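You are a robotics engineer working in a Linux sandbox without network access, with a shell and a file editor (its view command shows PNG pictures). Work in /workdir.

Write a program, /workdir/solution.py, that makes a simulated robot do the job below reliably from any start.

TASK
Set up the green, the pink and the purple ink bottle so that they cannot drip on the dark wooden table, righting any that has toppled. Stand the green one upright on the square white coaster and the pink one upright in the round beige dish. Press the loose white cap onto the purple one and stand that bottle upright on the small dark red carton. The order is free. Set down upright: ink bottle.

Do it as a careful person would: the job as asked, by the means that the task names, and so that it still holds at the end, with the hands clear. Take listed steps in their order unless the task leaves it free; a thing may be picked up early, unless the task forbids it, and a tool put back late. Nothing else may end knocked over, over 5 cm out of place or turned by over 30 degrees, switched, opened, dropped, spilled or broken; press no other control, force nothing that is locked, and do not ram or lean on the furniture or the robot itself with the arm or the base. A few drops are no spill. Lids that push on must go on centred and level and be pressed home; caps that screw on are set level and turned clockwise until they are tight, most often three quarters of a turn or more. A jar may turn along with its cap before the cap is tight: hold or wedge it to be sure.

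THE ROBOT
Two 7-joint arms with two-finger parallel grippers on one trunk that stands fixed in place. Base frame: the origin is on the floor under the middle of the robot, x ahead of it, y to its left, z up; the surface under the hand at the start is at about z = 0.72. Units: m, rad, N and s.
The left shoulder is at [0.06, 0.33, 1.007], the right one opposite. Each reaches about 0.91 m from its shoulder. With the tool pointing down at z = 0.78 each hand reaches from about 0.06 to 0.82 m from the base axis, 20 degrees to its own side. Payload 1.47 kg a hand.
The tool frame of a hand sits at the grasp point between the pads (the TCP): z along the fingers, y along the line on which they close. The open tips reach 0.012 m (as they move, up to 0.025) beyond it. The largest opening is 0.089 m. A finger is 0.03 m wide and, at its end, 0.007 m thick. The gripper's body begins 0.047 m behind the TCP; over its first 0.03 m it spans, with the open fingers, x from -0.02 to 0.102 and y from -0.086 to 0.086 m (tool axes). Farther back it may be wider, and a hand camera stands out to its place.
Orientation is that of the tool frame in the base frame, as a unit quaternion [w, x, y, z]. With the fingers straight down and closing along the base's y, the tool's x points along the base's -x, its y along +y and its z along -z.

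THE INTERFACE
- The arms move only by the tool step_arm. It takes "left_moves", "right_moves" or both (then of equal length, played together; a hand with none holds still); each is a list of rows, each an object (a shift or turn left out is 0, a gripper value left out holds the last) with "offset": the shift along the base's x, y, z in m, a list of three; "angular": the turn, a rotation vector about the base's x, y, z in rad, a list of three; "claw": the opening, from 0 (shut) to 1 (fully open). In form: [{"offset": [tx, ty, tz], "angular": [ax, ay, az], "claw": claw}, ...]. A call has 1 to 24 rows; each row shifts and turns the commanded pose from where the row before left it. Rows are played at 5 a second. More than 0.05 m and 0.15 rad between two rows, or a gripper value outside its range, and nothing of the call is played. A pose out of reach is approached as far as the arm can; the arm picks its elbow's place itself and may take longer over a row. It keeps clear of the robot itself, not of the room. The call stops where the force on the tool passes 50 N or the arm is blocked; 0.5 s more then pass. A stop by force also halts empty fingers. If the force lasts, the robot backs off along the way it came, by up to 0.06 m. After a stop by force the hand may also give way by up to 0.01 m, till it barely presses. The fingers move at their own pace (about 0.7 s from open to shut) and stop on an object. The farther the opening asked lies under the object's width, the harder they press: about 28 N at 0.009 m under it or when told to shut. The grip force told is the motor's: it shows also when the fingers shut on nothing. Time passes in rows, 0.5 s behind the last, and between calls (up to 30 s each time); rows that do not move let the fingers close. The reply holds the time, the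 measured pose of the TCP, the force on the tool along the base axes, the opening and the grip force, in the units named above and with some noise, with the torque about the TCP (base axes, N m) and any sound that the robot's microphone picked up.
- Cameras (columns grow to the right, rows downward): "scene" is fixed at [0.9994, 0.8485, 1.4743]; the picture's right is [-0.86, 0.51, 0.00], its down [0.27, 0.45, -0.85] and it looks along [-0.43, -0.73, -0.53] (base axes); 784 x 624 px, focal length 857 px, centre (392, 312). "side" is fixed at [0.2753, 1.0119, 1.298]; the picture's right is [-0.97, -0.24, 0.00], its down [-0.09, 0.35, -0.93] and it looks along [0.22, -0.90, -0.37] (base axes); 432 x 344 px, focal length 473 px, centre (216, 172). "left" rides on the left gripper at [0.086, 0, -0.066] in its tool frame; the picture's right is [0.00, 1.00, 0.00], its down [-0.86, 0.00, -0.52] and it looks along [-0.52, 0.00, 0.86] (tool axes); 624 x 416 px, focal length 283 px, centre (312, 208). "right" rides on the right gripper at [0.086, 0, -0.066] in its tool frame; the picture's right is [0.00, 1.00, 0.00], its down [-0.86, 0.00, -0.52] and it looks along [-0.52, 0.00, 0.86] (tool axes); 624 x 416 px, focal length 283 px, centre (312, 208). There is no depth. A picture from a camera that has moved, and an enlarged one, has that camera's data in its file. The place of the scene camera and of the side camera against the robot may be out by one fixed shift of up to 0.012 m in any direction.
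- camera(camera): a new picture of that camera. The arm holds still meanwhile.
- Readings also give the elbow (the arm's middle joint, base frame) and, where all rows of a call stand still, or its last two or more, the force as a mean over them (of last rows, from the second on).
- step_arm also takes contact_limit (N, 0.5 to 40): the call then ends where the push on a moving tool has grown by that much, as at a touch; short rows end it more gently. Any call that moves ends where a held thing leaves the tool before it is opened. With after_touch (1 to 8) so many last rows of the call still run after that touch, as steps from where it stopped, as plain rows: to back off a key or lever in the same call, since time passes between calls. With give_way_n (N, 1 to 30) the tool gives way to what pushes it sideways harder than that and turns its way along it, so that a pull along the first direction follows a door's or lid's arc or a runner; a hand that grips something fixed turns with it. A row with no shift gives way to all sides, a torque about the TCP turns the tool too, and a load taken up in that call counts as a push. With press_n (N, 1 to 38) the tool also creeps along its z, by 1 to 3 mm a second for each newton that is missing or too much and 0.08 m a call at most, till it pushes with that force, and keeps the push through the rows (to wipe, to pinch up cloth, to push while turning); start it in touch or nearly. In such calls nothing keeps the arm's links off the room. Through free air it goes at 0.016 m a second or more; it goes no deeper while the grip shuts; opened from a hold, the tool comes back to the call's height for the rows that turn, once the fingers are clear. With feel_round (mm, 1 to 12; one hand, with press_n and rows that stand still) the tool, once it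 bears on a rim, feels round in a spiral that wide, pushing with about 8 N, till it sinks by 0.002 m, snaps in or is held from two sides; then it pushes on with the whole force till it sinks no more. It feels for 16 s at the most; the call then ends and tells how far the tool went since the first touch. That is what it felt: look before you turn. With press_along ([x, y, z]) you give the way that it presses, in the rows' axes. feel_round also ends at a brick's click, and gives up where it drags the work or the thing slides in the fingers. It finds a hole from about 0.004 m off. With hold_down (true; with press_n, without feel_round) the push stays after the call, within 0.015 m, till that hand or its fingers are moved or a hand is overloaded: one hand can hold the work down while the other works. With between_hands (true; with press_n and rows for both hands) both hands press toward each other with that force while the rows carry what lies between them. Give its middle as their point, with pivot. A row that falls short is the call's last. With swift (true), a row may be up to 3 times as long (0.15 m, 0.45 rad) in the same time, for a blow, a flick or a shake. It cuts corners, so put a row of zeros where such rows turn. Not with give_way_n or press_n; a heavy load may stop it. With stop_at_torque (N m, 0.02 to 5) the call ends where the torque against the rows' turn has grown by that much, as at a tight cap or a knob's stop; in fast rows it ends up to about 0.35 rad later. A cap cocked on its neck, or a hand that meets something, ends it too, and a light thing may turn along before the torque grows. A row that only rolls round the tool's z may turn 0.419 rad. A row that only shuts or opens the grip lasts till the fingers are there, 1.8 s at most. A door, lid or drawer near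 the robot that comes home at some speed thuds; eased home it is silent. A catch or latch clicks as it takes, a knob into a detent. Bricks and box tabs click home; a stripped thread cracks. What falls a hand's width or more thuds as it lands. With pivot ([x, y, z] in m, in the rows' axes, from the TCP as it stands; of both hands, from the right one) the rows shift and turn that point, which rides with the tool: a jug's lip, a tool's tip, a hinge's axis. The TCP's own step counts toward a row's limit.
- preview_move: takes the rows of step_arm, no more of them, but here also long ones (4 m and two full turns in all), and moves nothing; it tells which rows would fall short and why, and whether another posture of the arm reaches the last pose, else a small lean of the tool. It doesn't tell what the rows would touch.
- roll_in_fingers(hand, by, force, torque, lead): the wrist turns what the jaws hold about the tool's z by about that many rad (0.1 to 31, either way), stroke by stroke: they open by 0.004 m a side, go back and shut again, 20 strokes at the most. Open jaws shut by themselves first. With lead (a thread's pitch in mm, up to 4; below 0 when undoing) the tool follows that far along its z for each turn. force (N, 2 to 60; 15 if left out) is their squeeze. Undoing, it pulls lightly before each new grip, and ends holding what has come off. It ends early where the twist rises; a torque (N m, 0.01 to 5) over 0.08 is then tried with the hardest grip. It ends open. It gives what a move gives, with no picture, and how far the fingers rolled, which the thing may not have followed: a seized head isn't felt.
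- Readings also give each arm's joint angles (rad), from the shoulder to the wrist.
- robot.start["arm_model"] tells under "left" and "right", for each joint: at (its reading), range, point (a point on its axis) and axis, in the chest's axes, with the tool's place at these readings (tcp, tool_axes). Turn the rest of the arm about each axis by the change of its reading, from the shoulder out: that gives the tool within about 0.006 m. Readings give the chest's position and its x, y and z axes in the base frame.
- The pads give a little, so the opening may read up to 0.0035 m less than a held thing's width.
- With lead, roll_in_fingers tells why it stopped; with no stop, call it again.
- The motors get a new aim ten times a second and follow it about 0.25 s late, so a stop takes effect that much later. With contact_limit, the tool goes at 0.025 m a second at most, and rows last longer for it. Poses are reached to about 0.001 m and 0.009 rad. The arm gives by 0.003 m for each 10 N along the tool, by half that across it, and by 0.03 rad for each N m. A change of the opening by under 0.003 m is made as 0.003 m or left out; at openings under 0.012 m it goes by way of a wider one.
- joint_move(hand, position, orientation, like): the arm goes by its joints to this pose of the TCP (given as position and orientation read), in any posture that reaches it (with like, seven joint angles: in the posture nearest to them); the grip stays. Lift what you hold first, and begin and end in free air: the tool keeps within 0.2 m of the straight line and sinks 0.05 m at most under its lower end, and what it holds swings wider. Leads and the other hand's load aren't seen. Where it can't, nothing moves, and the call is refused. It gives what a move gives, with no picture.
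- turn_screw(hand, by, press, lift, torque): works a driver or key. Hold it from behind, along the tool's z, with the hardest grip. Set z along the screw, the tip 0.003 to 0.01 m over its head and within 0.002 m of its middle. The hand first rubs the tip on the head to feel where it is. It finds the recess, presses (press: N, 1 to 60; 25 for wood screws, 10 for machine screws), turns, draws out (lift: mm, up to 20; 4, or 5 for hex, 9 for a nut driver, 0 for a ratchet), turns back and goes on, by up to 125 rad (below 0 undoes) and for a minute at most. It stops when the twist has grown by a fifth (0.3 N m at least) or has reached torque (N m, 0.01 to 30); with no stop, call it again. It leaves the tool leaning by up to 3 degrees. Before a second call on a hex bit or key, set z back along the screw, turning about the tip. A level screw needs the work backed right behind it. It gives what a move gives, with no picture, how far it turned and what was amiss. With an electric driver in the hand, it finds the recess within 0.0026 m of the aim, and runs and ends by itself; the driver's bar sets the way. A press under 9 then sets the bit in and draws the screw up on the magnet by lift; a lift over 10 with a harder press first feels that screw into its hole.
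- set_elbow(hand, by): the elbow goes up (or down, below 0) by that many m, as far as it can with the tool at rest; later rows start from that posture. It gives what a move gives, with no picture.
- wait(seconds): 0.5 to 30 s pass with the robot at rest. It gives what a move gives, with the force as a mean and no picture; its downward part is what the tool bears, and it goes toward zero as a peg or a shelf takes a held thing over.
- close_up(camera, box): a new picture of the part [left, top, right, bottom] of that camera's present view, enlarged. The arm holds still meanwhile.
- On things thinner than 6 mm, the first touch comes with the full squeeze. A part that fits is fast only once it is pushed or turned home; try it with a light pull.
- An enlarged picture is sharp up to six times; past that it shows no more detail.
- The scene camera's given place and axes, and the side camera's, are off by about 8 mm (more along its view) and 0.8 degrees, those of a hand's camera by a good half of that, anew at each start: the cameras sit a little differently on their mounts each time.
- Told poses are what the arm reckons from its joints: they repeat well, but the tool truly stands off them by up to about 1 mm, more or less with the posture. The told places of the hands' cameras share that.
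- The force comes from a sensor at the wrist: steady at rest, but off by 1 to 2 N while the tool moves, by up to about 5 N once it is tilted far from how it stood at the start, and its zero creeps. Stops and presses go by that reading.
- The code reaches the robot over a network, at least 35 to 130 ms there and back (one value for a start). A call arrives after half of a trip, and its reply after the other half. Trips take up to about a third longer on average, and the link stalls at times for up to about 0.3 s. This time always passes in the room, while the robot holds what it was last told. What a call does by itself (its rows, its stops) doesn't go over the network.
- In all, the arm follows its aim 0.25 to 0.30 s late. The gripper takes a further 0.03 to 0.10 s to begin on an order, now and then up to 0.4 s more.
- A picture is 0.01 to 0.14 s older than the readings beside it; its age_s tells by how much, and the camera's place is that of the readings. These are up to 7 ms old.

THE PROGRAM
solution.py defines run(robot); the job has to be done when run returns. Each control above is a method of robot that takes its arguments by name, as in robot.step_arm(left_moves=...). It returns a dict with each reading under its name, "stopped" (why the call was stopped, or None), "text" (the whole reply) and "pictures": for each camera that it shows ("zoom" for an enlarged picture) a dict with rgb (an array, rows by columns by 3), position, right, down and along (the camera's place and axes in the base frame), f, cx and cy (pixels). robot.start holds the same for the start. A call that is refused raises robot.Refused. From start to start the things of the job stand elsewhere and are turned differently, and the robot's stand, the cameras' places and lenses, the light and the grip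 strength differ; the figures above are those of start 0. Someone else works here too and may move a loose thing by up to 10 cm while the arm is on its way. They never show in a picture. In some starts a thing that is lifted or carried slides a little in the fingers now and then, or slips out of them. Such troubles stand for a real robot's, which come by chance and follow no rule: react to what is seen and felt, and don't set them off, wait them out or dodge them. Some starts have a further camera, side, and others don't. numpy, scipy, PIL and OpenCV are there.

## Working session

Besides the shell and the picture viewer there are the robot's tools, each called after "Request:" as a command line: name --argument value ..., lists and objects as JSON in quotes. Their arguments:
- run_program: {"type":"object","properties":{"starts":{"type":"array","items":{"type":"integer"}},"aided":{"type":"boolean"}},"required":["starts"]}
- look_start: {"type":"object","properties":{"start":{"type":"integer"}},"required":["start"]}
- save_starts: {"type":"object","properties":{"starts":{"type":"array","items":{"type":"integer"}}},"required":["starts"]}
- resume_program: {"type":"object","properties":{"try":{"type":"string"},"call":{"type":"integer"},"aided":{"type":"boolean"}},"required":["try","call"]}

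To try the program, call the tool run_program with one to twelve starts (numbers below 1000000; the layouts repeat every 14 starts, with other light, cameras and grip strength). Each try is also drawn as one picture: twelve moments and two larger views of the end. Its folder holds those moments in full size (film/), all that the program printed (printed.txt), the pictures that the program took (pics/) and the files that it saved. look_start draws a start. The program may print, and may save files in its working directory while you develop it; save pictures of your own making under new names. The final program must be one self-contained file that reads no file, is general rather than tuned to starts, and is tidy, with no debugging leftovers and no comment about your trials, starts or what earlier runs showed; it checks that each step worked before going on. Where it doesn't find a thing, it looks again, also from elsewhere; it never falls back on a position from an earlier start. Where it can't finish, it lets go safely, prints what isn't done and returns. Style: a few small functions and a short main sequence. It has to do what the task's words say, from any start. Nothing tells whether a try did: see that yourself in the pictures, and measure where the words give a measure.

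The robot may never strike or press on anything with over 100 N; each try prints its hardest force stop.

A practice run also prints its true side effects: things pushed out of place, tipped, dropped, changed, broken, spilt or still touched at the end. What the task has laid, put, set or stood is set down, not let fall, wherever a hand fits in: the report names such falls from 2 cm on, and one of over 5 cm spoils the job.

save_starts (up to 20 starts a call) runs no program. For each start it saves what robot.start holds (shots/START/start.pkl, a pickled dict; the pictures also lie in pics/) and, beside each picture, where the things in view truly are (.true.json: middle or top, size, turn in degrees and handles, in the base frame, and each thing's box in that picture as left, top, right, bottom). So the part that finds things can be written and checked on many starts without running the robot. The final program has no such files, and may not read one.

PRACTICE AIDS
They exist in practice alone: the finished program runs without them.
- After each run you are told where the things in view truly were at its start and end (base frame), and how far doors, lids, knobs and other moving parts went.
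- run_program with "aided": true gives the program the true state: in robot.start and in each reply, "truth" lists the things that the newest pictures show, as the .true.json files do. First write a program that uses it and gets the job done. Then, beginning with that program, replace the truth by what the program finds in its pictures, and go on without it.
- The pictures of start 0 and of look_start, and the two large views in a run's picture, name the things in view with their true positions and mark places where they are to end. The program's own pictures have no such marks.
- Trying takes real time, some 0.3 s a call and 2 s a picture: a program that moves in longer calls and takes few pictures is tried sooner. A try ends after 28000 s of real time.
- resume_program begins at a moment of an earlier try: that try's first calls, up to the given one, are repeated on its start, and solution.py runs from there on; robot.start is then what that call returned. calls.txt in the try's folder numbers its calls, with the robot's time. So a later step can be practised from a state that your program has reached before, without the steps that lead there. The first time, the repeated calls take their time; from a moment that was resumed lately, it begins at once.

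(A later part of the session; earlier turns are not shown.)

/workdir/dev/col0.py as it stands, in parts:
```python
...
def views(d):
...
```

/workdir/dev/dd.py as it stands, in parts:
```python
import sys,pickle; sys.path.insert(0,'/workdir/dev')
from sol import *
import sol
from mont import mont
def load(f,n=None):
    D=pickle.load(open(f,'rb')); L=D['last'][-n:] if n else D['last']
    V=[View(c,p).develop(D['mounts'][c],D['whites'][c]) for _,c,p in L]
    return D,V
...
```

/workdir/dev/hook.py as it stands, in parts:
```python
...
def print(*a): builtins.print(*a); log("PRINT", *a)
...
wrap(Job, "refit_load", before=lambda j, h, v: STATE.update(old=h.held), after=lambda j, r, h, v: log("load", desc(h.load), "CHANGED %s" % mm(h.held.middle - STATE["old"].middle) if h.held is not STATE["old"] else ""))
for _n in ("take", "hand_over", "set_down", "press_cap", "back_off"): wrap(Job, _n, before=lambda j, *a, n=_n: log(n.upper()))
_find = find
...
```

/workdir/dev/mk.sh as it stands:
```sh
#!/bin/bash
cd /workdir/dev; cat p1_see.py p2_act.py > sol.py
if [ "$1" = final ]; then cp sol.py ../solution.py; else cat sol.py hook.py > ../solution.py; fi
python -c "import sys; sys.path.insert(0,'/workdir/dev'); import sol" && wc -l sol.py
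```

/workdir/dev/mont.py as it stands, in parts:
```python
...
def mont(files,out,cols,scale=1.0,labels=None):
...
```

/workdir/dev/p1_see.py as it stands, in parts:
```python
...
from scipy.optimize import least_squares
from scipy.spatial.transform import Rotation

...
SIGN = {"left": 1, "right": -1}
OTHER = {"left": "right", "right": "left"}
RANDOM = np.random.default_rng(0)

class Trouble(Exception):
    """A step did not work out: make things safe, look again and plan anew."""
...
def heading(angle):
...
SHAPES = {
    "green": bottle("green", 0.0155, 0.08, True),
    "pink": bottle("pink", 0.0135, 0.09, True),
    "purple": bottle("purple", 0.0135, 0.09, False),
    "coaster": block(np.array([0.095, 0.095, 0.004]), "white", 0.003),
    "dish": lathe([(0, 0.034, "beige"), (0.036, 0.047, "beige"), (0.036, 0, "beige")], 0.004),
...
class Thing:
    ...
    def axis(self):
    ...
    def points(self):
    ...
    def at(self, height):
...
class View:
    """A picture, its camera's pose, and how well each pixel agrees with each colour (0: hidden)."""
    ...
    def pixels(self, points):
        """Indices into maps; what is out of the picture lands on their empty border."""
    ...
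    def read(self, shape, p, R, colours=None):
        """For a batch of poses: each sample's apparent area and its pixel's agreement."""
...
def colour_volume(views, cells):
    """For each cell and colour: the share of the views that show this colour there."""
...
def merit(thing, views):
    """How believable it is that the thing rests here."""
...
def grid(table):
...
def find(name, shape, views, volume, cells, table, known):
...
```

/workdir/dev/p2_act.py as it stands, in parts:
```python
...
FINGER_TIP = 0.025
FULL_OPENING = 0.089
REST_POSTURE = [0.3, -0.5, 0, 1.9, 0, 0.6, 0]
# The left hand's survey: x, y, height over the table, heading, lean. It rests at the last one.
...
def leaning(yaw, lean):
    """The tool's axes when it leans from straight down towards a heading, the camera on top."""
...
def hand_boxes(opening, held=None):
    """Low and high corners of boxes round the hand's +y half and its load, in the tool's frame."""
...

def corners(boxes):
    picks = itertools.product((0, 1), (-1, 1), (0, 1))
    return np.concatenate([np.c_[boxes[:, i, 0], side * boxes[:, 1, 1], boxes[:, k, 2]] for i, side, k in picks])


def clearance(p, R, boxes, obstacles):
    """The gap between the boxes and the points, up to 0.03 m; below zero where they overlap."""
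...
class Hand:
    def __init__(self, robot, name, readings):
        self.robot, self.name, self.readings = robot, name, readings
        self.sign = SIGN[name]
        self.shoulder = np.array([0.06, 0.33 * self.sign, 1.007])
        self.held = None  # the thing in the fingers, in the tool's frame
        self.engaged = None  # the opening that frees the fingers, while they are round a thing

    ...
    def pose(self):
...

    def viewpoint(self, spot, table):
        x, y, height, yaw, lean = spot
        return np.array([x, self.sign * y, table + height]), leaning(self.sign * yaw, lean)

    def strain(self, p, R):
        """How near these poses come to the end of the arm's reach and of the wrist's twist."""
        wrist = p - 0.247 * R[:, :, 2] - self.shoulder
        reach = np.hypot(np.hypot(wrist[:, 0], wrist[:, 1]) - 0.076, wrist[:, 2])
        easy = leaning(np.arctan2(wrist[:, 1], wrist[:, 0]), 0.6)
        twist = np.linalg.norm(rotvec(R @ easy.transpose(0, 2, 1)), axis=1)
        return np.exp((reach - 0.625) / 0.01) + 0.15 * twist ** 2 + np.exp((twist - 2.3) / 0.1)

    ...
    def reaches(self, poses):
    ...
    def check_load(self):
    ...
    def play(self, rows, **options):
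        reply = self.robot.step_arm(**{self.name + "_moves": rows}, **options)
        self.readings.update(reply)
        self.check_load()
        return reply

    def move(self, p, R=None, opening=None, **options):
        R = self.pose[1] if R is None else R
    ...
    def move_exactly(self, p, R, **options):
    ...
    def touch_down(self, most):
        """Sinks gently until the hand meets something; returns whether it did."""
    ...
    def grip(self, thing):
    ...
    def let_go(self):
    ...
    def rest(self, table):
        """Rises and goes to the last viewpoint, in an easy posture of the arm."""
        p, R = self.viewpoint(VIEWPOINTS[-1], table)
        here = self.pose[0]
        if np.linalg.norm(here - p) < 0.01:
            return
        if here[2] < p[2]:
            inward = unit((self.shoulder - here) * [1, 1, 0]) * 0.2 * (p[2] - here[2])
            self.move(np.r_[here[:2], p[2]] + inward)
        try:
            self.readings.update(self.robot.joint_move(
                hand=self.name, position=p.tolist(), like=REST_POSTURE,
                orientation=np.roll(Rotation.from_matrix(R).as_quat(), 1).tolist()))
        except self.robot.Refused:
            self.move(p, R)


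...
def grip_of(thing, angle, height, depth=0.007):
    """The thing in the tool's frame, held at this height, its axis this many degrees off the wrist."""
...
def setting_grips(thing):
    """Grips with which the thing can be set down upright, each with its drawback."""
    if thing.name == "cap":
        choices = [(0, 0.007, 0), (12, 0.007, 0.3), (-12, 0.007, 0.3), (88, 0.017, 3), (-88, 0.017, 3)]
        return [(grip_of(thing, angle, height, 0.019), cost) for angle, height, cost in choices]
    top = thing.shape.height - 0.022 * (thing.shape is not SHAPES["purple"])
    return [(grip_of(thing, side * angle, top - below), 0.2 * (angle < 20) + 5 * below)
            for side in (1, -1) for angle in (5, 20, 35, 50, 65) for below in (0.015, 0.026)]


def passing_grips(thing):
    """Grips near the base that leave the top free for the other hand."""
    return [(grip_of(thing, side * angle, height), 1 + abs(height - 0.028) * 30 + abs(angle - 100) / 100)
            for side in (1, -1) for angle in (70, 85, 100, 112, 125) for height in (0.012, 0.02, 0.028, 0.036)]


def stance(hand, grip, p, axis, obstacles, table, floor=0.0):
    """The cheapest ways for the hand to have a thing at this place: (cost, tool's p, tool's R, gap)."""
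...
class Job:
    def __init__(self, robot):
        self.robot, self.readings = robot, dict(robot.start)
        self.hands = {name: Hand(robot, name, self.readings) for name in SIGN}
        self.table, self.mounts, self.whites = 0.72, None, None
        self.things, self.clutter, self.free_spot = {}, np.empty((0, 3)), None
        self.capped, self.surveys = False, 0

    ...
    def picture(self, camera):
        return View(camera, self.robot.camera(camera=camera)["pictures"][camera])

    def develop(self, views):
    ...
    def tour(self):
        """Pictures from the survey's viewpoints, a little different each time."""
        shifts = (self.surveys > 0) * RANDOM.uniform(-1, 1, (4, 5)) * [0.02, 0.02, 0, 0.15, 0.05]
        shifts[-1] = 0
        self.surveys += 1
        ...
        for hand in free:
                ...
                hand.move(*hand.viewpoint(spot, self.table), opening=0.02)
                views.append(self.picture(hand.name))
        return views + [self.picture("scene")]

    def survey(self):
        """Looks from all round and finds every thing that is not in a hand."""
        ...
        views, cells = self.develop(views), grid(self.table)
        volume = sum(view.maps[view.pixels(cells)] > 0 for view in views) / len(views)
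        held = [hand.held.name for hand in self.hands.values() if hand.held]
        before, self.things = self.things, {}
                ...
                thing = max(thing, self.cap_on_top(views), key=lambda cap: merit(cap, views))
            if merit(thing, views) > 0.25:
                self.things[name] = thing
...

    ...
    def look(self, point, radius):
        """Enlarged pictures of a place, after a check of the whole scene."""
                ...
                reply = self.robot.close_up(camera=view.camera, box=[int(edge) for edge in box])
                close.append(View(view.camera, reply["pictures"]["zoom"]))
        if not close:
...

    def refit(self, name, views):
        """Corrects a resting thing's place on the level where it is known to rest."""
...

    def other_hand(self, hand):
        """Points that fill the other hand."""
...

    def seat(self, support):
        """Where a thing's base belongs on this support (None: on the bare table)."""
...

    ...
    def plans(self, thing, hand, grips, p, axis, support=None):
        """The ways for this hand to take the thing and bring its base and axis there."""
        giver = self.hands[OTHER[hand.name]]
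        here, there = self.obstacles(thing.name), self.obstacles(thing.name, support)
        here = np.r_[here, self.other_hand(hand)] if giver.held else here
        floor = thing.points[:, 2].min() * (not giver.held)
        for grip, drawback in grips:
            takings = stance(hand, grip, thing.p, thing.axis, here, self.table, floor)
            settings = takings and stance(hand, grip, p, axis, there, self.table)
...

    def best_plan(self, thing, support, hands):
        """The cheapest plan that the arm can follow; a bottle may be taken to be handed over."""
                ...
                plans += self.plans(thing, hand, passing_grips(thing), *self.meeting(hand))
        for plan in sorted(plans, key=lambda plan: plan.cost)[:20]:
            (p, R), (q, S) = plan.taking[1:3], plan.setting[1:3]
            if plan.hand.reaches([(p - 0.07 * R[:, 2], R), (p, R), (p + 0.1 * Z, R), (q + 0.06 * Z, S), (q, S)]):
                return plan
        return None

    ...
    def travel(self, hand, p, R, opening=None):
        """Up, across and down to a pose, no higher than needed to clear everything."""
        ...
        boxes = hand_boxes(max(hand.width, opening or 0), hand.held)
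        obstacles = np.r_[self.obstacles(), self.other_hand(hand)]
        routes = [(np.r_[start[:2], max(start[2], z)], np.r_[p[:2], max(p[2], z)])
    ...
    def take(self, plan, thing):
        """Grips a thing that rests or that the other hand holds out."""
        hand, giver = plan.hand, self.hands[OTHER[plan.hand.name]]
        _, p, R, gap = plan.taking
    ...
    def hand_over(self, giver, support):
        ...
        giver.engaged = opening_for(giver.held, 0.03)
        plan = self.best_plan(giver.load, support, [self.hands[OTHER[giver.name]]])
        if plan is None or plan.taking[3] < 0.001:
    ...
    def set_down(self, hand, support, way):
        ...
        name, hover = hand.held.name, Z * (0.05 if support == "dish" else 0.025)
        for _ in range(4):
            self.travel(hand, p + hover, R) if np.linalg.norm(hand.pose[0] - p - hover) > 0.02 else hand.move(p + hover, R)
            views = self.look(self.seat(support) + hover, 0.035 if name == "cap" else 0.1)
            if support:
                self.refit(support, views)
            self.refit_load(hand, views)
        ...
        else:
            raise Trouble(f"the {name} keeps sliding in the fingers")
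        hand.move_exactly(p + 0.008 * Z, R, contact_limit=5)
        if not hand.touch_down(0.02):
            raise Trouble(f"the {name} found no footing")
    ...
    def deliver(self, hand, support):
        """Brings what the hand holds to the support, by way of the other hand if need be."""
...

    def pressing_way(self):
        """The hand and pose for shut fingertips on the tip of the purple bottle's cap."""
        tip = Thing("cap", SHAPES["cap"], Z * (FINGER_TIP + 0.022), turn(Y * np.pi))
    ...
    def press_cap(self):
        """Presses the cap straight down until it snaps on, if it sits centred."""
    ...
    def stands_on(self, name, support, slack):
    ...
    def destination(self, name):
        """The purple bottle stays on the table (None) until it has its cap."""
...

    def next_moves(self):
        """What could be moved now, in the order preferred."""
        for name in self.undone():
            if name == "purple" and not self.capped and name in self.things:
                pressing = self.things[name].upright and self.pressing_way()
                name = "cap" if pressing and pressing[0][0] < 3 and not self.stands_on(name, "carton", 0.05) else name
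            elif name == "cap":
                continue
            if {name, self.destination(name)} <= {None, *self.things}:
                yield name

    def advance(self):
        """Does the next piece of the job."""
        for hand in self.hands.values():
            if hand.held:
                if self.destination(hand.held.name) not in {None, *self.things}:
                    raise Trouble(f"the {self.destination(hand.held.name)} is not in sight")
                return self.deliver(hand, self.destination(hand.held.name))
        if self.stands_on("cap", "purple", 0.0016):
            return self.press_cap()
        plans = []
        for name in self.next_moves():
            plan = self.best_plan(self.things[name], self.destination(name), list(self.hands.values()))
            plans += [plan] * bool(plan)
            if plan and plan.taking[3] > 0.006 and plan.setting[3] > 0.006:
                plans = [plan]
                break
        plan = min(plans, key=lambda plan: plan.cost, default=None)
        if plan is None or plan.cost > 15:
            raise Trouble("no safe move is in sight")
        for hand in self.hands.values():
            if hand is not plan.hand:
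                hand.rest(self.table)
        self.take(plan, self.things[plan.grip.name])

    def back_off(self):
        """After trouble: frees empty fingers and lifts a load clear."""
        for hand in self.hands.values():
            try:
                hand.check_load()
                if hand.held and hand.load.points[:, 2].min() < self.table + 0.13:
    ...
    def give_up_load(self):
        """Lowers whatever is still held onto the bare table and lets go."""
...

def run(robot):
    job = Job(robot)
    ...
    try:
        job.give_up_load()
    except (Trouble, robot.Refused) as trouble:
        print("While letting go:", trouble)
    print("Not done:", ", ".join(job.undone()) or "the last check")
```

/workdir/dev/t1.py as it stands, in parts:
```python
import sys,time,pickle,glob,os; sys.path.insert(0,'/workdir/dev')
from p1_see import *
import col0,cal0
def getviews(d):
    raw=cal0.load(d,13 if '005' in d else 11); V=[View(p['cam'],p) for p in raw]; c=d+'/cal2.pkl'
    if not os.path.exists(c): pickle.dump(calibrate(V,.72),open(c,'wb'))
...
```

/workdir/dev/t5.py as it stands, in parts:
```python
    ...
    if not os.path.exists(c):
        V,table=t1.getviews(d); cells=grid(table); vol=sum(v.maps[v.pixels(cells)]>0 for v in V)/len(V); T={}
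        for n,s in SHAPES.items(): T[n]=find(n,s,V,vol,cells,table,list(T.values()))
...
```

```bash
cd /workdir/dev && python - <<'E'
s=open('p2_act.py').read()
def rep(a,b):
    global s
    assert s.count(a)==1,(s.count(a),a)
    s=s.replace(a,b)
rep('REST_POSTURE = [0.3, -0.5, 0, 1.9, 0, 0.6, 0]','REST_POSTURE = np.array([0.4, -0.9, -0.4, 2.9, 0.4, 0.4, -0.9])')
rep('''def corners(boxes):
    picks = itertools.product((0, 1), (-1, 1), (0, 1))
    return np.concatenate([np.c_[boxes[:, i, 0], side * boxes[:, 1, 1], boxes[:, k, 2]] for i, side, k in picks])
''','''def corners(boxes):
    """The outer corners of the boxes and of their mirror images."""
    picks = itertools.product((0, 1), (-1, 1), (0, 1))
    return np.concatenate([np.c_[boxes[:, i, 0], side * boxes[:, 1, 1], boxes[:, k, 2]] for i, side, k in picks])
''')
rep('''        self.held = None  # the thing in the fingers, in the tool's frame
''','''        self.other = None
        self.held = None  # the thing in the fingers, in the tool's frame
''')
rep('''    def viewpoint(self, spot, table):
''','''    def filling(self, count, parts=slice(None)):
        """For each of these parts of the hand, a lattice of points that fills it."""
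        p, R = self.pose
        steps = np.array(list(itertools.product(np.linspace(0, 1, count), repeat=3)))
        boxes = np.maximum(hand_boxes(self.width)[parts], [-1, 0, -1])
        return [p + (low + steps * (high - low)) * [1, side, 1] @ R.T for low, high in boxes for side in (1, -1)]

    def viewpoint(self, spot, table):
''')
rep('np.exp((twist - 2.3) / 0.1)','np.exp((twist - 2.5) / 0.1)')
rep('''        self.check_load()
        return reply
''','''        self.check_load()
        self.other.check_load()
        return reply
''')
rep('''        here = self.pose[0]
        if np.linalg.norm(here - p) < 0.01:
            return
        if here[2] < p[2]:
''','''        here = self.pose[0]
        if np.linalg.norm(here - p) < 0.01 and abs(self.readings[self.name + "_joint angles"] - REST_POSTURE).max() < 1:
            return
        if here[2] < p[2] - 0.02:
''')
rep('like=REST_POSTURE,','like=REST_POSTURE.tolist(),')
rep('''    return [(grip_of(thing, side * angle, top - below), 0.2 * (angle < 20) + 5 * below)
            for side in (1, -1) for angle in (5, 20, 35, 50, 65) for below in (0.015, 0.026)]''',
'''    return [(grip_of(thing, side * angle, top - below), 0.2 * (not 20 <= angle <= 65) + 5 * below)
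            for side in (1, -1) for angle in (5, 20, 35, 50, 65, 78, 88) for below in (0.015, 0.026)]''')
rep('for height in (0.012, 0.02, 0.028, 0.036)]','for height in np.arange(4, 37, 8) / 1000]')
rep('''        self.table, self.mounts, self.whites = 0.72, None, None
''','''        self.hands["left"].other, self.hands["right"].other = self.hands["right"], self.hands["left"]
        self.table, self.mounts, self.whites = 0.72, None, None
''')
rep('self.capped, self.surveys = False, 0','self.capped, self.surveys, self.setbacks = False, 0, 0')
rep('''        return View(camera, self.robot.camera(camera=camera)["pictures"][camera])
''','''        fingers = self.hands[camera].filling(2, slice(4)) if camera in self.hands else ()
        return View(camera, self.robot.camera(camera=camera)["pictures"][camera], fingers)
''')
rep('''                views.append(self.picture(hand.name))
        return views''','''                views.append(self.picture(hand.name))
            hand.rest(self.table)
        return views''')
rep('''        volume = sum(view.maps[view.pixels(cells)] > 0 for view in views) / len(views)
''','''        volume = colour_volume(views, cells)
''')
rep('close.append(View(view.camera, reply["pictures"]["zoom"]))','close.append(View(view.camera, reply["pictures"]["zoom"], view.fingers))')
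a=s.index('    def other_hand(self, hand):'); b=s.index('    def seat(self')
s=s[:a]+s[b:]
rep('''        giver = self.hands[OTHER[hand.name]]
        here, there = self.obstacles(thing.name), self.obstacles(thing.name, support)
        here = np.r_[here, self.other_hand(hand)] if giver.held else here
        floor = thing.points[:, 2].min() * (not giver.held)
''','''        here, there = self.obstacles(thing.name), self.obstacles(thing.name, support)
        floor = thing.points[:, 2].min()
        if hand.other.held:
            here, floor = np.concatenate([here, *hand.other.filling(5)]), 0
''')
rep('''        for plan in sorted(plans, key=lambda plan: plan.cost)[:20]:
            (p, R), (q, S) = plan.taking[1:3], plan.setting[1:3]
            if plan.hand.reaches([(p - 0.07 * R[:, 2], R), (p, R), (p + 0.1 * Z, R), (q + 0.06 * Z, S), (q, S)]):
                return plan
''','''        for plan in sorted(plans, key=lambda plan: plan.cost + 0.4 * self.setbacks * RANDOM.random())[:20]:
            (p, R), (q, S) = plan.taking[1:3], plan.setting[1:3]
            onward = [] if plan.hand.other.held else [(p + 0.1 * Z, R), (q + 0.06 * Z, S), (q, S)]
            if plan.hand.reaches([(p - 0.07 * R[:, 2], R), (p, R)] + onward):
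                return plan
''')
rep('obstacles = np.r_[self.obstacles(), self.other_hand(hand)]','obstacles = np.concatenate([self.obstacles(), *hand.other.filling(5)])')
rep('hand, giver = plan.hand, self.hands[OTHER[plan.hand.name]]','hand, giver = plan.hand, plan.hand.other')
rep('[self.hands[OTHER[giver.name]]])','[giver.other])')
rep('''        for _ in range(4):
            self.travel(hand, p + hover, R) if np.linalg.norm(hand.pose[0] - p - hover) > 0.02 else hand.move(p + hover, R)
''','''        self.travel(hand, p + hover, R)
        for _ in range(4):
''')
rep('''                break
        else:
            raise Trouble(f"the {name} keeps''','''                break
            hand.move(p + hover, R)
        else:
            raise Trouble(f"the {name} keeps''')
rep('''    def pressing_way(self):
''','''    def ease_out(self, thing):
        """Drags a lying thing lengthwise out of a tight spot, with shut fingertips on its back."""
        obstacles, r, length = self.obstacles(thing.name), thing.shape.radius, thing.shape.height
        nearest = cKDTree(obstacles)
        ways = []
        for hand, side, stroke, share, aside in itertools.product(
                self.hands.values(), (1, -1), (-0.045, 0.045), (0.12, 0.3, 0.5), (-0.006, 0, 0.006)):
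            R = leaning(np.arctan2(thing.axis[1], thing.axis[0]) + side * np.pi / 2, 0)
            p, shift = thing.at(share * length) + (r + FINGER_TIP) * Z + aside * R[:, 0], stroke * thing.axis
            gap = min(clearance(p + t * shift, R, hand_boxes(0), obstacles) for t in (0, 0.5, 1))
            room = nearest.query([thing.at((stroke > 0) * length) + t * shift for t in (0.5, 1)])[0].min() - r
            cost = hand.strain(p[None], R[None])[0] + np.exp(-gap / 0.004) + np.exp(-room / 0.008) + 10 * stroke
            ways.append((cost + 0.2 * self.setbacks * RANDOM.random(), hand, p, R, shift))
        cost, hand, p, R, shift = min(ways, key=lambda way: way[0])
        if cost > 4 or abs(thing.axis[2]) > 0.1:
            return False
        hand.other.rest(self.table)
        self.travel(hand, p + 0.05 * Z, R, 0)
        p = p + self.refit(thing.name, self.look(thing.middle, 0.015 + 0.55 * length)).middle - thing.middle
        hand.move_exactly(p + 0.008 * Z, R, contact_limit=5)
        if hand.touch_down(0.02):
            hand.play([{"offset": [0, 0, -0.001]}] + [{"offset": (shift / 10).tolist()}] * 10, contact_limit=12)
        hand.move(hand.pose[0] + 0.05 * Z)
        self.survey()
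        return True

    def pressing_way(self):
''')
a=s.index('    def next_moves(self):'); b=s.index('def run(robot):')
s=s[:a]+'''    def next_moves(self):
        """What could be moved now, in the order preferred."""
        things, undone = self.things, self.undone()
        if "purple" in things and not self.capped:
            pressing = things["purple"].upright and self.pressing_way()
            yield "cap" if pressing and pressing[0][0] < 3 else "purple"
        yield from (name for name in ("pink", "green") if name in undone)
        if self.capped and "purple" in undone:
            # on the carton it would stand in the way to a pink bottle that lies beside the carton
            if "pink" not in undone or not {"pink", "purple", "carton"} <= set(things):
                yield "purple"
            elif min(("purple", "carton"), key=lambda n: np.linalg.norm(things[n].p - things["pink"].middle)) == "purple":
                yield "purple"

    def choose_plan(self):
        """The first plan that leaves ample room round the hand, or else the cheapest."""
        plans, stuck = [], None
        for name in self.next_moves():
            if {name, self.destination(name)} <= {None, *self.things}:
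                plan = self.best_plan(self.things[name], self.destination(name), list(self.hands.values()))
                if plan and min(plan.taking[3], plan.setting[3]) > 0.006:
                    return plan, None
                if (plan is None or plan.taking[3] < 0.002) and not self.things[name].upright:
                    stuck = self.things[name]
                plans += [plan] * bool(plan)
        plan = min(plans, key=lambda plan: plan.cost, default=None)
        return plan, stuck if plan is None or plan.taking[3] < 0.002 else None

    def advance(self):
        """Does the next piece of the job."""
        for hand in self.hands.values():
            if hand.held:
                if self.setbacks > 2:
                    return self.put_aside(hand)
                if self.destination(hand.held.name) not in {None, *self.things}:
                    raise Trouble(f"the {self.destination(hand.held.name)} is not in sight")
                return self.deliver(hand, self.destination(hand.held.name))
        if self.stands_on("cap", "purple", 0.0016):
            return self.press_cap()
        plan, stuck = self.choose_plan()
        if stuck and self.ease_out(stuck):
            return
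        if plan is None or plan.cost > 15:
            raise Trouble("no safe move is in sight")
        plan.hand.other.rest(self.table)
        self.take(plan, self.things[plan.grip.name])
        self.setbacks = 0

    def back_off(self):
        """After trouble: frees empty fingers and lifts a load clear."""
        self.setbacks += 1
        for hand in self.hands.values():
            try:
                hand.check_load()
                if hand.held and hand.load.points[:, 2].min() < self.table + 0.13:
                    hand.move(hand.pose[0] + Z * (self.table + 0.13 - hand.load.points[:, 2].min()))
                elif hand.engaged and not hand.held:
                    hand.let_go()
            except (Trouble, self.robot.Refused) as trouble:
                print("While backing off:", trouble)

    def put_aside(self, hand):
        """Stands or lays the load on the freest patch of the table, or lowers it there as it is."""
        load, (p, R) = hand.load, hand.pose
        middle = self.free_spot + Z * (FINGER_TIP - 0.005)
        places = [(self.free_spot, Z)] + [(middle - heading(a) * load.shape.height / 2, heading(a)) for a in range(6)]
        ways = [way for place in places for way in stance(hand, hand.held, *place, self.obstacles(), self.table)]
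        p = p + np.r_[(self.free_spot - load.middle)[:2], self.table - load.points[:, 2].min()]
        _, p, R, _ = min(ways, key=lambda way: way[0], default=(0, p, R, 0))
        self.travel(hand, p + 0.04 * Z, R)
        hand.play([{"offset": [0, 0, -0.003]}] * 22, contact_limit=3)
        hand.let_go()
        self.survey()


'''+s[b:]
rep('''    try:
        job.give_up_load()
''','''    try:
        for hand in job.hands.values():
            if hand.held:
                job.put_aside(hand)
''')
open('p2_act.py','w').write(s)
s=open('p1_see.py').read()
rep('from scipy.spatial.transform','from scipy.spatial import cKDTree\nfrom scipy.spatial.transform')
rep('OTHER = {"left": "right", "right": "left"}\n','')
open('p1_see.py','w').write(s)

s=open('t1.py').read()
rep("from p1_see import *","from sol import *\nfrom dd import fingers")
rep("View(p['cam'],p) for p in raw]","View(p['cam'],p,fingers(p['cam'],p)) for p in raw]")
rep("vol=sum(v.maps[v.pixels(cells)]>0 for v in V)/len(V)","vol=colour_volume(V,cells)")
open('t1.py','w').write(s)
s=open('t5.py').read()
rep("vol=sum(v.maps[v.pixels(cells)]>0 for v in V)/len(V)","vol=colour_volume(V,cells)")
open('t5.py','w').write(s)
s=open('dd.py').read()
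rep("def load(","""def fingers(cam,p,w=.02):
    if cam=='scene': return ()
    Rc=np.column_stack([p['right'],p['down'],p['along']]); M=np.column_stack([[0,1,0],[-.856,0,-.517],[-.517,0,.856]])
    R=Rc@M.T; t=np.array(p['position'])-R@[.0864,0,-.0668]
    return Hand(None,cam,{cam+'_position':t,cam+'_orientation':np.roll(Rotation.from_matrix(R).as_quat(),1),cam+'_gripper_width':w}).filling(2,slice(4))
def load(""")
rep("V=[View(c,p).develop","V=[View(c,p,fingers(c,p,D['readings'].get(c+'_gripper_width'))).develop")
open('dd.py','w').write(s)
s=open('hook.py').read()
rep('"press_cap", "back_off")','"press_cap", "back_off", "ease_out", "put_aside")')
open('hook.py','w').write(s)
E
./mk.sh && python - <<'E'
from dd import *
D,V=load('/workdir/runs/007_start32/d406_survey.pkl',9)
cells=grid(D['table']); vol=colour_volume(V,cells); T=things(D)
t=find('cap',SHAPES['cap'],V,vol,cells,D['table'],[t for n,t in T.items() if n!='cap']); print(t.p,t.axis,merit(t,V))
mont([np.uint8(v.rgb[...,::-1]*(.4+.6*(v.maps[1:-1,1:-1,:1]!=0))) for v in V[:2]],'/tmp/a.png',2)
E
(python t1.py 0 1 2 3 4 5 6 7 > /tmp/o1 & python t1.py 8 9 10 11 12 13 14 > /tmp/o2; wait; cat /tmp/o1 /tmp/o2)
```

```text
1089 sol.py
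[0.44684989 0.00706841 0.72739733] [ 0.9465539  -0.32235633  0.0110503 ] 0.9797725905761553
start28 0.7208|gre 0.7 -0.0 1.4 0° 0.61|pin 1.5 -0.8 1.8 0° 0.66|pur 0.7 -0.6 0.8 0° 0.73|coa 0.4 -0.2 0.8 0° 0.90|dis 2.4 -0.6 0.8 0° 0.88|car 1.4 -1.1 0.8 -1° 0.73|cap 1.2 -0.9 0.8 0° 0.85 t 1 12
start29 0.7198|gre 0.7 -0.3 -0.3 0° 0.57|pin 5.2 3.7 0.3 32° 0.49|pur 0.3 -0.8 -0.2 0° 0.78|coa 0.0 -0.7 -0.2 0° 0.92|dis 1.8 -0.9 -0.2 0° 0.91|car 1.1 -0.5 -0.2 -1° 0.67|cap 0.5 -1.1 -0.2 0° 0.83 t 1 12
start30 0.7212|gre 0.2 0.1 1.0 0° 0.56|pin 0.2 -0.3 2.0 0° 0.61|pur -0.1 0.1 1.2 0° 0.81|coa -0.2 -0.2 1.2 0° 0.89|dis 1.3 -0.5 1.2 0° 0.91|car -0.0 -0.7 1.2 -1° 0.67|cap 0.4 -0.6 1.2 0° 0.84 t 1 11
start31 0.7211|gre 2.4 -0.0 1.0 0° 0.66|pin 2.0 0.5 2.2 0° 0.53|pur 1.0 0.1 1.1 0° 0.57|coa 1.9 -0.6 1.1 0° 0.95|dis 3.3 -0.1 1.1 0° 0.84|car 1.9 0.3 1.1 1° 0.70|cap 2.4 -0.6 1.1 0° 0.82 t 1 11
start32 0.7205|gre 1.4 -0.9 0.5 0° 0.68|pin 1.9 -1.9 1.6 0° 0.73|pur 0.8 -1.4 0.5 0° 0.73|coa 1.1 -0.5 0.5 0° 0.75|dis 3.2 -2.3 0.5 0° 0.85|car 1.6 -1.8 0.5 0° 0.59|cap 1.7 -1.7 0.5 0° 0.87 t 1 12
start33 0.7194|gre 0.5 -0.8 -0.7 0° 0.67|pin 0.3 -1.9 0.3 0° 0.63|pur 0.2 -0.7 -0.6 0° 0.81|coa -0.4 -0.8 -0.6 0° 0.85|dis 0.0 -1.1 -0.6 0° 0.84|car 0.5 -1.2 -0.6 -1° 0.63|cap 0.5 -1.5 -0.6 0° 0.93 t 1 10
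start34 0.7219|gre 1.2 -1.2 1.7 0° 0.62|pin 0.3 -1.9 3.5 0° 0.73|pur 1.1 -1.5 1.9 0° 0.87|coa 0.3 -1.5 1.9 0° 0.82|dis 1.6 -1.0 1.9 0° 0.95|car 0.1 -2.1 1.9 0° 0.66|cap 1.1 -2.0 1.9 0° 0.91 t 1 10
start35 0.7199|gre 0.8 -0.2 0.0 0° 0.74|pin 0.7 0.2 1.0 0° 0.71|pur -0.2 -0.0 -0.1 0° 0.60|coa -0.0 0.3 -0.1 0° 0.92|dis 2.9 -1.3 -0.1 0° 0.77|car -0.3 -1.0 -0.1 0° 0.64|cap 0.7 -0.7 -0.1 0° 0.90 t 1 9
start36 0.7198|gre 1.0 -0.1 -0.1 0° 0.65|pin 1.2 1.7 1.7 0° 0.61|pur 0.9 0.7 -0.2 0° 0.90|coa 0.4 0.5 -0.2 0° 0.91|dis 2.9 -0.1 -0.2 0° 0.96|car -0.1 -0.8 -0.2 0° 0.61|cap 1.0 -0.1 -0.2 0° 0.94 t 1 10
start37 0.7203|gre 1.1 -0.4 0.0 0° 0.74|pin 1.1 -0.8 1.0 0° 0.74|pur 0.3 -1.2 0.3 0° 0.81|coa 1.1 -0.9 0.3 0° 0.91|dis 3.3 -1.6 0.3 0° 0.90|car 0.6 -0.9 0.3 -1° 0.75|cap 1.2 -1.4 0.3 0° 0.95 t 1 10
start39 0.7202|gre 1.1 -0.4 0.4 0° 0.71|pin 1.1 -0.4 0.7 0° 0.70|pur 0.3 -0.2 0.2 0° 0.77|coa 0.5 -0.3 0.2 0° 0.91|dis 3.0 -2.0 0.2 0° 0.88|car 0.3 -0.2 0.2 0° 0.71|cap 1.1 -0.7 0.2 0° 0.91 t 1 10
start40 0.7201|gre 1.4 -0.1 0.9 0° 0.67|pin 1.3 0.9 0.9 0° 0.57|pur 0.1 -0.2 0.1 0° 0.89|coa 0.5 -0.4 0.1 0° 0.82|dis 2.1 -0.5 0.1 0° 0.87|car 0.8 -0.2 0.1 0° 0.67|cap 1.2 -1.1 0.1 0° 0.94 t 1 9
start41 0.7204|gre 1.7 -0.4 0.2 0° 0.67|pin 1.7 0.0 1.3 0° 0.62|pur 2.5 0.1 0.4 0° 0.82|coa 2.2 -0.4 0.4 0° 0.98|dis 2.3 -1.1 0.4 0° 0.73|car 1.8 0.2 0.4 1° 0.53|cap 2.4 -0.4 0.4 0° 0.90 t 1 9
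start43 0.7202|gre 0.7 0.3 0.2 0° 0.66|pin 5.1 4.1 0.6 32° 0.52|pur -0.4 -0.4 0.2 0° 0.69|coa 0.5 -0.4 0.2 0° 0.93|dis 2.9 -0.4 0.2 0° 0.82|car 0.4 -0.8 0.2 0° 0.57|cap 0.9 -0.6 0.2 0° 0.94 t 1 10
start45 0.7195|gre 1.3 -0.4 -0.5 0° 0.68|pin 0.9 0.2 1.5 0° 0.60|pur 0.9 0.1 -0.5 0° 0.81|coa 1.2 -0.1 -0.5 0° 0.99|dis 3.1 -0.9 -0.5 0° 0.93|car 0.1 0.5 -0.5 0° 0.75|cap 1.5 -1.1 -0.5 0° 0.94 t 1 9
```

View /tmp/a.png

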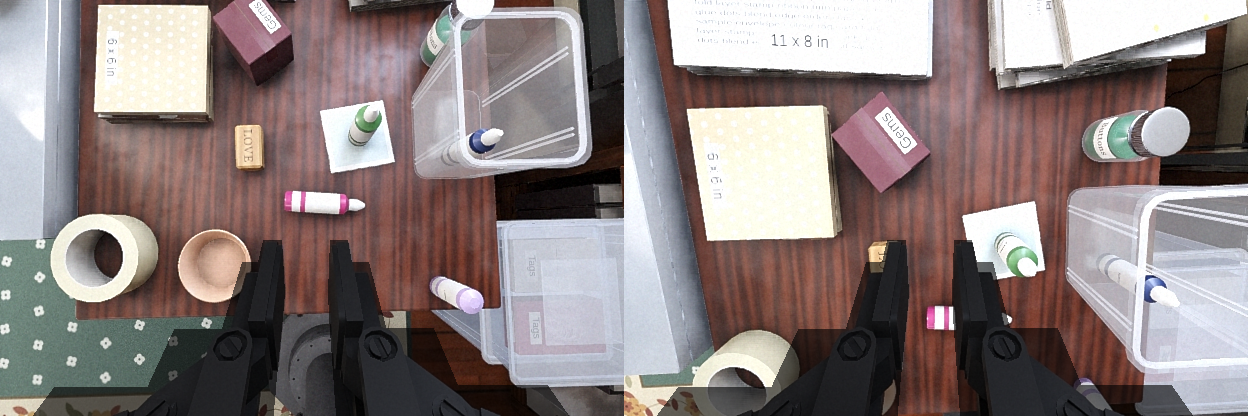

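```bash
cd /workdir/dev && sed -i 's/if merit(thing, views) > 0.25:/if merit(thing, views) > 0.35:/' p2_act.py && ./mk.sh && rm -f ../runs/*/world.pkl && (python t5.py 0 1 2 3 4 5 6 7 > /tmp/o1 & python t5.py 8 9 10 11 12 13 14 > /tmp/o2; wait; cat /tmp/o1 /tmp/o2)
```

```text
1089 sol.py
start28 | pin r 2.0 a88 h64 hd-15/44 gap11/30 | gre l 0.3 a35 h65 hd-45/-45 gap17/26 | cap r 0.3 a0 h19 hd75/0 gap23/30 | pur l 0.2 a50 h75 hd-29/-15 gap27/26 | press 0.1 25033 [ 0.48 -0.04] t4
start29 | pin l 2.1 a70 h36 hd-16/-66 gap13/30 | gre l 0.2 a35 h65 hd-15/-45 gap23/30 | cap l 1.8 a12 h19 hd-90/-45 gap9/7 | pur l 0.3 a50 h75 hd-45/-15 gap16/26 | press 0.4 30914 [0.6  0.18] t6
start30 | pin l 1.8 a100 h28 hd-37/-66 gap12/30 | gre l 0.4 a35 h65 hd-45/-29 gap15/23 | cap r 1.3 a12 h19 hd75/15 gap30/7 | pur r 0.3 a50 h75 hd0/29 gap20/26 | press 0.2 30735 [0.6  0.21] t5
start31 | pin r 5.4 a100 h12 hd-15/66 gap0/30 | gre l 0.2 a35 h65 hd-29/-45 gap30/30 | cap r 0.4 a0 h19 hd59/0 gap15/30 | pur l 0.3 a50 h75 hd-60/-29 gap17/30 | press 0.1 24480 [ 0.55 -0.24] t4
start32 | pin l 1.8 a100 h28 hd-9/-66 gap13/30 | gre l 0.3 a35 h65 hd-15/-60 gap26/22 | cap l 0.3 a0 h19 hd-45/-45 gap30/21 | pur l 0.4 a50 h75 hd-45/29 gap30/17 | press 0.1 34931 [ 0.5  -0.03] t6
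start33 | pin r 1.3 a88 h64 hd-32/44 gap12/30 | gre l 0.4 a50 h65 hd-29/-45 gap20/16 | cap r 0.3 a0 h19 hd75/29 gap30/30 | pur r 0.2 a50 h75 hd29/15 gap30/30 | press 0.1 22614 [ 0.54 -0.21] t4
start34 | pin r 1.3 a88 h75 hd-31/0 gap12/22 | gre l 0.2 a35 h65 hd-29/-45 gap30/28 | cap r 0.5 a0 h19 hd0/29 gap13/30 | pur l 0.2 a35 h75 hd-45/-29 gap29/30 | press 0.1 24376 [ 0.49 -0.24] t5
start35 | pin r 1.7 a100 h28 hd-6/66 gap14/30 | gre l 0.2 a35 h65 hd-29/-45 gap30/30 | cap r 1.5 a12 h19 hd75/15 gap30/6 | pur l 1.6 a88 h75 hd-15/-15 gap6/18 | press 0.6 31548 [ 0.6  -0.04] t5
start36 | pin l 6.2 a125 h4 hd-5/-66 gap0/30 | gre l 0.2 a50 h65 hd-15/-45 gap30/27 | cap l 1.7 a-12 h19 hd-45/0 gap29/6 | pur r 2.1 a-20 h75 hd0/135 gap5/22 | press 2.1 27699 [0.6  0.19] t5
start37 | pin l 1.8 a100 h28 hd-14/-66 gap12/30 | gre l 0.3 a20 h65 hd-29/-15 gap20/26 | cap r 0.6 a0 h19 hd89/29 gap11/30 | pur r 0.2 a50 h75 hd29/29 gap30/30 | press 0.1 23036 [ 0.49 -0.13] t4
start39 | pin l 2.2 a112 h28 hd-23/-66 gap9/30 | gre l 0.4 a20 h65 hd-60/-45 gap18/30 | cap r 0.4 a0 h19 hd0/15 gap15/30 | pur r 0.3 a35 h75 hd15/29 gap18/30 | press 0.1 31959 [0.6  0.19] t6
start40 | pin l 3.0 a100 h28 hd-8/-66 gap3/30 | gre l 0.2 a35 h65 hd-29/-45 gap29/26 | cap l 0.3 a0 h19 hd-60/-60 gap27/29 | pur l 0.2 a50 h75 hd-45/-29 gap30/30 | press 0.1 30952 [ 0.49 -0.22] t5
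start41 | pin l 4.6 a100 h36 hd-8/-66 gap1/30 | gre l 0.2 a35 h65 hd-15/-60 gap30/30 | cap l 3.3 a-12 h19 hd-75/0 gap26/1 | pur l 2.1 a35 h64 hd-150/-60 gap4/21 | press 1.1 36733 [0.6  0.24] t8
start43 | pin l 2.1 a70 h36 hd-16/-66 gap13/30 | gre l 0.2 a35 h65 hd-15/-45 gap23/30 | cap r 1.3 a12 h19 hd75/29 gap10/12 | pur r 0.2 a50 h75 hd15/29 gap25/30 | press 0.2 25076 [ 0.47 -0.15] t5
start45 | pin r 5.6 a100 h12 hd-15/66 gap0/30 | gre l 0.2 a35 h65 hd-29/-45 gap30/30 | cap r 2.5 a12 h19 hd59/-29 gap15/2 | pur l 1.8 a35 h64 hd-45/-29 gap3/30 | press 1.5 26600 [ 0.52 -0.22] t4
```

Request:
run_program --starts '[28,37,36]' --aided true

```text
start 28: the program ran to its end; ended at 377 s after 363 calls; force stops 0; side effects: ink refill is still touched; picture: runs/008_start28/film.png
truly, at the start (base frame, m): ink refill middle [0.62, 0.097, 0.79], turned -180.0 degrees; coaster blank middle [0.495, -0.184, 0.722], turned -127.0 degrees; ink refill middle [0.691, 0.017, 0.734], turned -106.0 degrees; sorting dish middle [0.471, 0.127, 0.738], turned -170.0 degrees; ink refill middle [0.622, -0.04, 0.765], turned 27.0 degrees; gems carton middle [0.798, 0.045, 0.75], turned 148.0 degrees; ink refill cap middle [0.62, 0.097, 0.841], turned -180.0 degrees; ink refill cap middle [0.625, -0.2, 0.825], turned 180.0 degrees; packing tape middle [0.495, 0.285, 0.744], turned 180.0 degrees; ink refill middle [0.625, -0.2, 0.769], turned 180.0 degrees; storage box middle [0.66, -0.2, 0.795], turned 180.0 degrees; ink refill cap middle [0.53, 0.03, 0.731], turned 180.0 degrees; rubber stamp middle [0.64, 0.09, 0.735], turned 180.0 degrees; paper pad middle [0.764, 0.219, 0.75], turned 179.0 degrees; paper pad middle [0.76, 0.223, 0.738], turned 178.0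 degrees; lid middle [0.785, -0.19, 0.814], turned 180.0 degrees
truly, at the end (base frame, m): ink refill middle [0.498, -0.184, 0.764], turned 162.0 degrees; coaster blank middle [0.495, -0.184, 0.722], turned -127.0 degrees; ink refill middle [0.472, 0.127, 0.77], turned -1.0 degrees; sorting dish middle [0.471, 0.127, 0.738], turned -170.0 degrees; ink refill middle [0.628, 0.133, 0.875], turned 89.0 degrees; gems carton middle [0.798, 0.045, 0.75], turned 148.0 degrees; ink refill cap middle [0.627, 0.135, 0.931], turned 180.0 degrees; ink refill cap middle [0.472, 0.127, 0.826], turned -1.0 degrees; rubber stamp middle [0.64, 0.09, 0.735], turned 180.0 degrees; paper pad middle [0.764, 0.219, 0.75], turned 179.0 degrees; paper pad middle [0.76, 0.223, 0.738], turned 178.0 degrees; paper pad middle [0.762, 0.223, 0.726], turned -180.0 degrees; packing tape middle [0.495, 0.285, 0.744], turned 180.0 degrees; ink refill cap middle [0.625, -0.2, 0.825], turned 180.0 degrees; ink refill cap middle [0.498, -0.184, 0.815], turned 162.0 degrees; storage box middle [0.66, -0.2, 0.795], turned 180.0 degrees
Looking again: the green is not seen in the hand
Looking again: the green is not seen in the hand
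Looking again: the green is not seen in the hand
Looking again: the right hand fell short
While backing off: the right hand fell short
Looking again: the right hand fell short
Looking again: the right hand fell short
Looking again: the right hand fell short
While backing off: the right hand fell short
Looking again: the right hand fell short
While backing off: the right hand fell short
Looking again: the right hand fell short
While backing off: the right hand fell short
Looking again: the right hand fell short
While backing off: the right hand fell short
Looking again: the right hand fell short
While backing off: the right hand fell short
Looking again: the right hand fell short
While backing off: the right hand fell short
While letting go: the right hand fell short
Not done: purple

start 37: the program ran to its end; ended at 530 s after 438 calls; force stops 0; side effects: ink refill/cap tipped; picture: runs/008_start37/film.png
truly, at the start (base frame, m): ink refill middle [0.62, 0.147, 0.79], turned -180.0 degrees; coaster blank middle [0.5, 0.002, 0.722], turned -85.0 degrees; ink refill middle [0.684, 0.063, 0.734], turned 76.0 degrees; sorting dish middle [0.469, 0.19, 0.738], turned -32.0 degrees; ink refill middle [0.574, 0.016, 0.765], turned 3.0 degrees; gems carton middle [0.801, 0.089, 0.75], turned 92.0 degrees; ink refill cap middle [0.625, -0.15, 0.825], turned 180.0 degrees; storage box middle [0.66, -0.15, 0.795], turned 180.0 degrees; ink refill middle [0.625, -0.15, 0.769], turned 180.0 degrees; lid middle [0.785, -0.14, 0.814], turned 180.0 degrees; button jar middle [0.785, -0.14, 0.769], turned 180.0 degrees; packing tape middle [0.495, 0.335, 0.744], turned 180.0 degrees; ink refill cap middle [0.62, 0.147, 0.841], turned -180.0 degrees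; idea book middle [0.865, -0.47, 0.829], turned 180.0 degrees; ink refill cap middle [0.739, 0.049, 0.734], turned 76.0 degrees; ink refill cap middle [0.53, 0.08, 0.731], turned 180.0 degrees
truly, at the end (base frame, m): ink refill middle [0.499, 0.002, 0.764], turned -165.0 degrees; coaster blank middle [0.5, 0.002, 0.722], turned -85.0 degrees; ink refill middle [0.474, 0.188, 0.77], turned -11.0 degrees; sorting dish middle [0.469, 0.19, 0.738], turned -32.0 degrees; ink refill middle [0.574, 0.016, 0.765], turned 3.0 degrees; gems carton middle [0.801, 0.089, 0.75], turned 92.0 degrees; ink refill cap middle [0.474, 0.188, 0.826], turned -11.0 degrees; packing tape middle [0.495, 0.335, 0.744], turned 180.0 degrees; ink refill cap middle [0.625, -0.15, 0.825], turned 180.0 degrees; ink refill middle [0.625, -0.15, 0.769], turned 180.0 degrees; storage box middle [0.66, -0.15, 0.795], turned 180.0 degrees; ink refill cap middle [0.499, 0.002, 0.815], turned -165.0 degrees; rubber stamp middle [0.64, 0.14, 0.735], turned 180.0 degrees; lid middle [0.785, -0.14, 0.814], turned 180.0 degrees; paper pad middle [0.764, 0.269, 0.75], turned 179.0 degrees; paper pad middle [0.76, 0.273, 0.738], turned 178.0 degrees
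Looking again: the purple does not look as expected
Looking again: the purple does not look as expected
Looking again: the purple does not look as expected
Looking again: the purple does not look as expected
Looking again: the purple does not look as expected
Looking again: the purple does not look as expected
Looking again: the cap left the fingers
Looking again: the right hand was stopped: stopped in row 8 (right hand): the arm was blocked (forearm on something outside); the commanded pose is now the measured one
Looking again: the pink cannot be set down
Looking again: the right hand fell short
Looking again: the green left the fingers
Looking again: no safe move is in sight
Not done: purple, cap

start 36: the program ran to its end; ended at 412 s after 360 calls; force stops 0; side effects: ink refill/cap is still touched; picture: runs/008_start36/film.png
truly, at the start (base frame, m): ink refill middle [0.62, 0.097, 0.79], turned -180.0 degrees; coaster blank middle [0.587, -0.071, 0.722], turned -80.0 degrees; ink refill middle [0.697, 0.007, 0.734], turned 85.0 degrees; sorting dish middle [0.44, 0.128, 0.738], turned -103.0 degrees; ink refill middle [0.434, -0.163, 0.765], turned 154.0 degrees; gems carton middle [0.703, -0.043, 0.75], turned 175.0 degrees; ink refill cap middle [0.625, -0.2, 0.825], turned 180.0 degrees; ink refill cap middle [0.62, 0.097, 0.841], turned -180.0 degrees; ink refill middle [0.625, -0.2, 0.769], turned 180.0 degrees; storage box middle [0.66, -0.2, 0.795], turned 180.0 degrees; packing tape middle [0.495, 0.285, 0.744], turned 180.0 degrees; ink refill cap middle [0.53, 0.03, 0.731], turned 180.0 degrees; rubber stamp middle [0.64, 0.09, 0.735], turned 180.0 degrees; lid middle [0.785, -0.19, 0.814], turned 180.0 degrees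; button jar middle [0.785, -0.19, 0.769], turned 180.0 degrees; paper pad middle [0.764, 0.219, 0.75], turned 179.0 degrees
truly, at the end (base frame, m): ink refill middle [0.59, -0.073, 0.764], turned 165.0 degrees; coaster blank middle [0.587, -0.071, 0.722], turned -80.0 degrees; ink refill middle [0.697, 0.007, 0.734], turned 85.0 degrees; sorting dish middle [0.44, 0.128, 0.738], turned -103.0 degrees; ink refill middle [0.434, -0.163, 0.765], turned 154.0 degrees; gems carton middle [0.703, -0.043, 0.75], turned 175.0 degrees; ink refill cap middle [0.485, -0.001, 0.919], turned -117.0 degrees; ink refill cap middle [0.59, -0.073, 0.815], turned 165.0 degrees; rubber stamp middle [0.64, 0.09, 0.735], turned 180.0 degrees; ink refill cap middle [0.625, -0.2, 0.825], turned 180.0 degrees; packing tape middle [0.495, 0.285, 0.744], turned 180.0 degrees; ink refill middle [0.625, -0.2, 0.769], turned 180.0 degrees; storage box middle [0.66, -0.2, 0.795], turned 180.0 degrees; ink refill cap middle [0.753, 0.002, 0.734], turned 85.0 degrees; lid middle [0.785, -0.19, 0.814], turned 180.0 degrees; button jar middle [0.785, -0.19, 0.769], turned 180.0 degrees
Looking again: the purple does not look as expected
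Looking again: the purple does not look as expected
Looking again: the purple does not look as expected
Looking again: the purple does not look as expected
Looking again: the purple does not look as expected
Looking again: the purple does not look as expected
Looking again: the cap keeps sliding in the fingers
Looking again: the other hand cannot get at the cap
Looking again: the purple does not look as expected
Looking again: the right hand fell short
Looking again: the right hand fell short
Looking again: the right hand fell short
While letting go: the right hand fell short
Not done: pink, purple, cap
```

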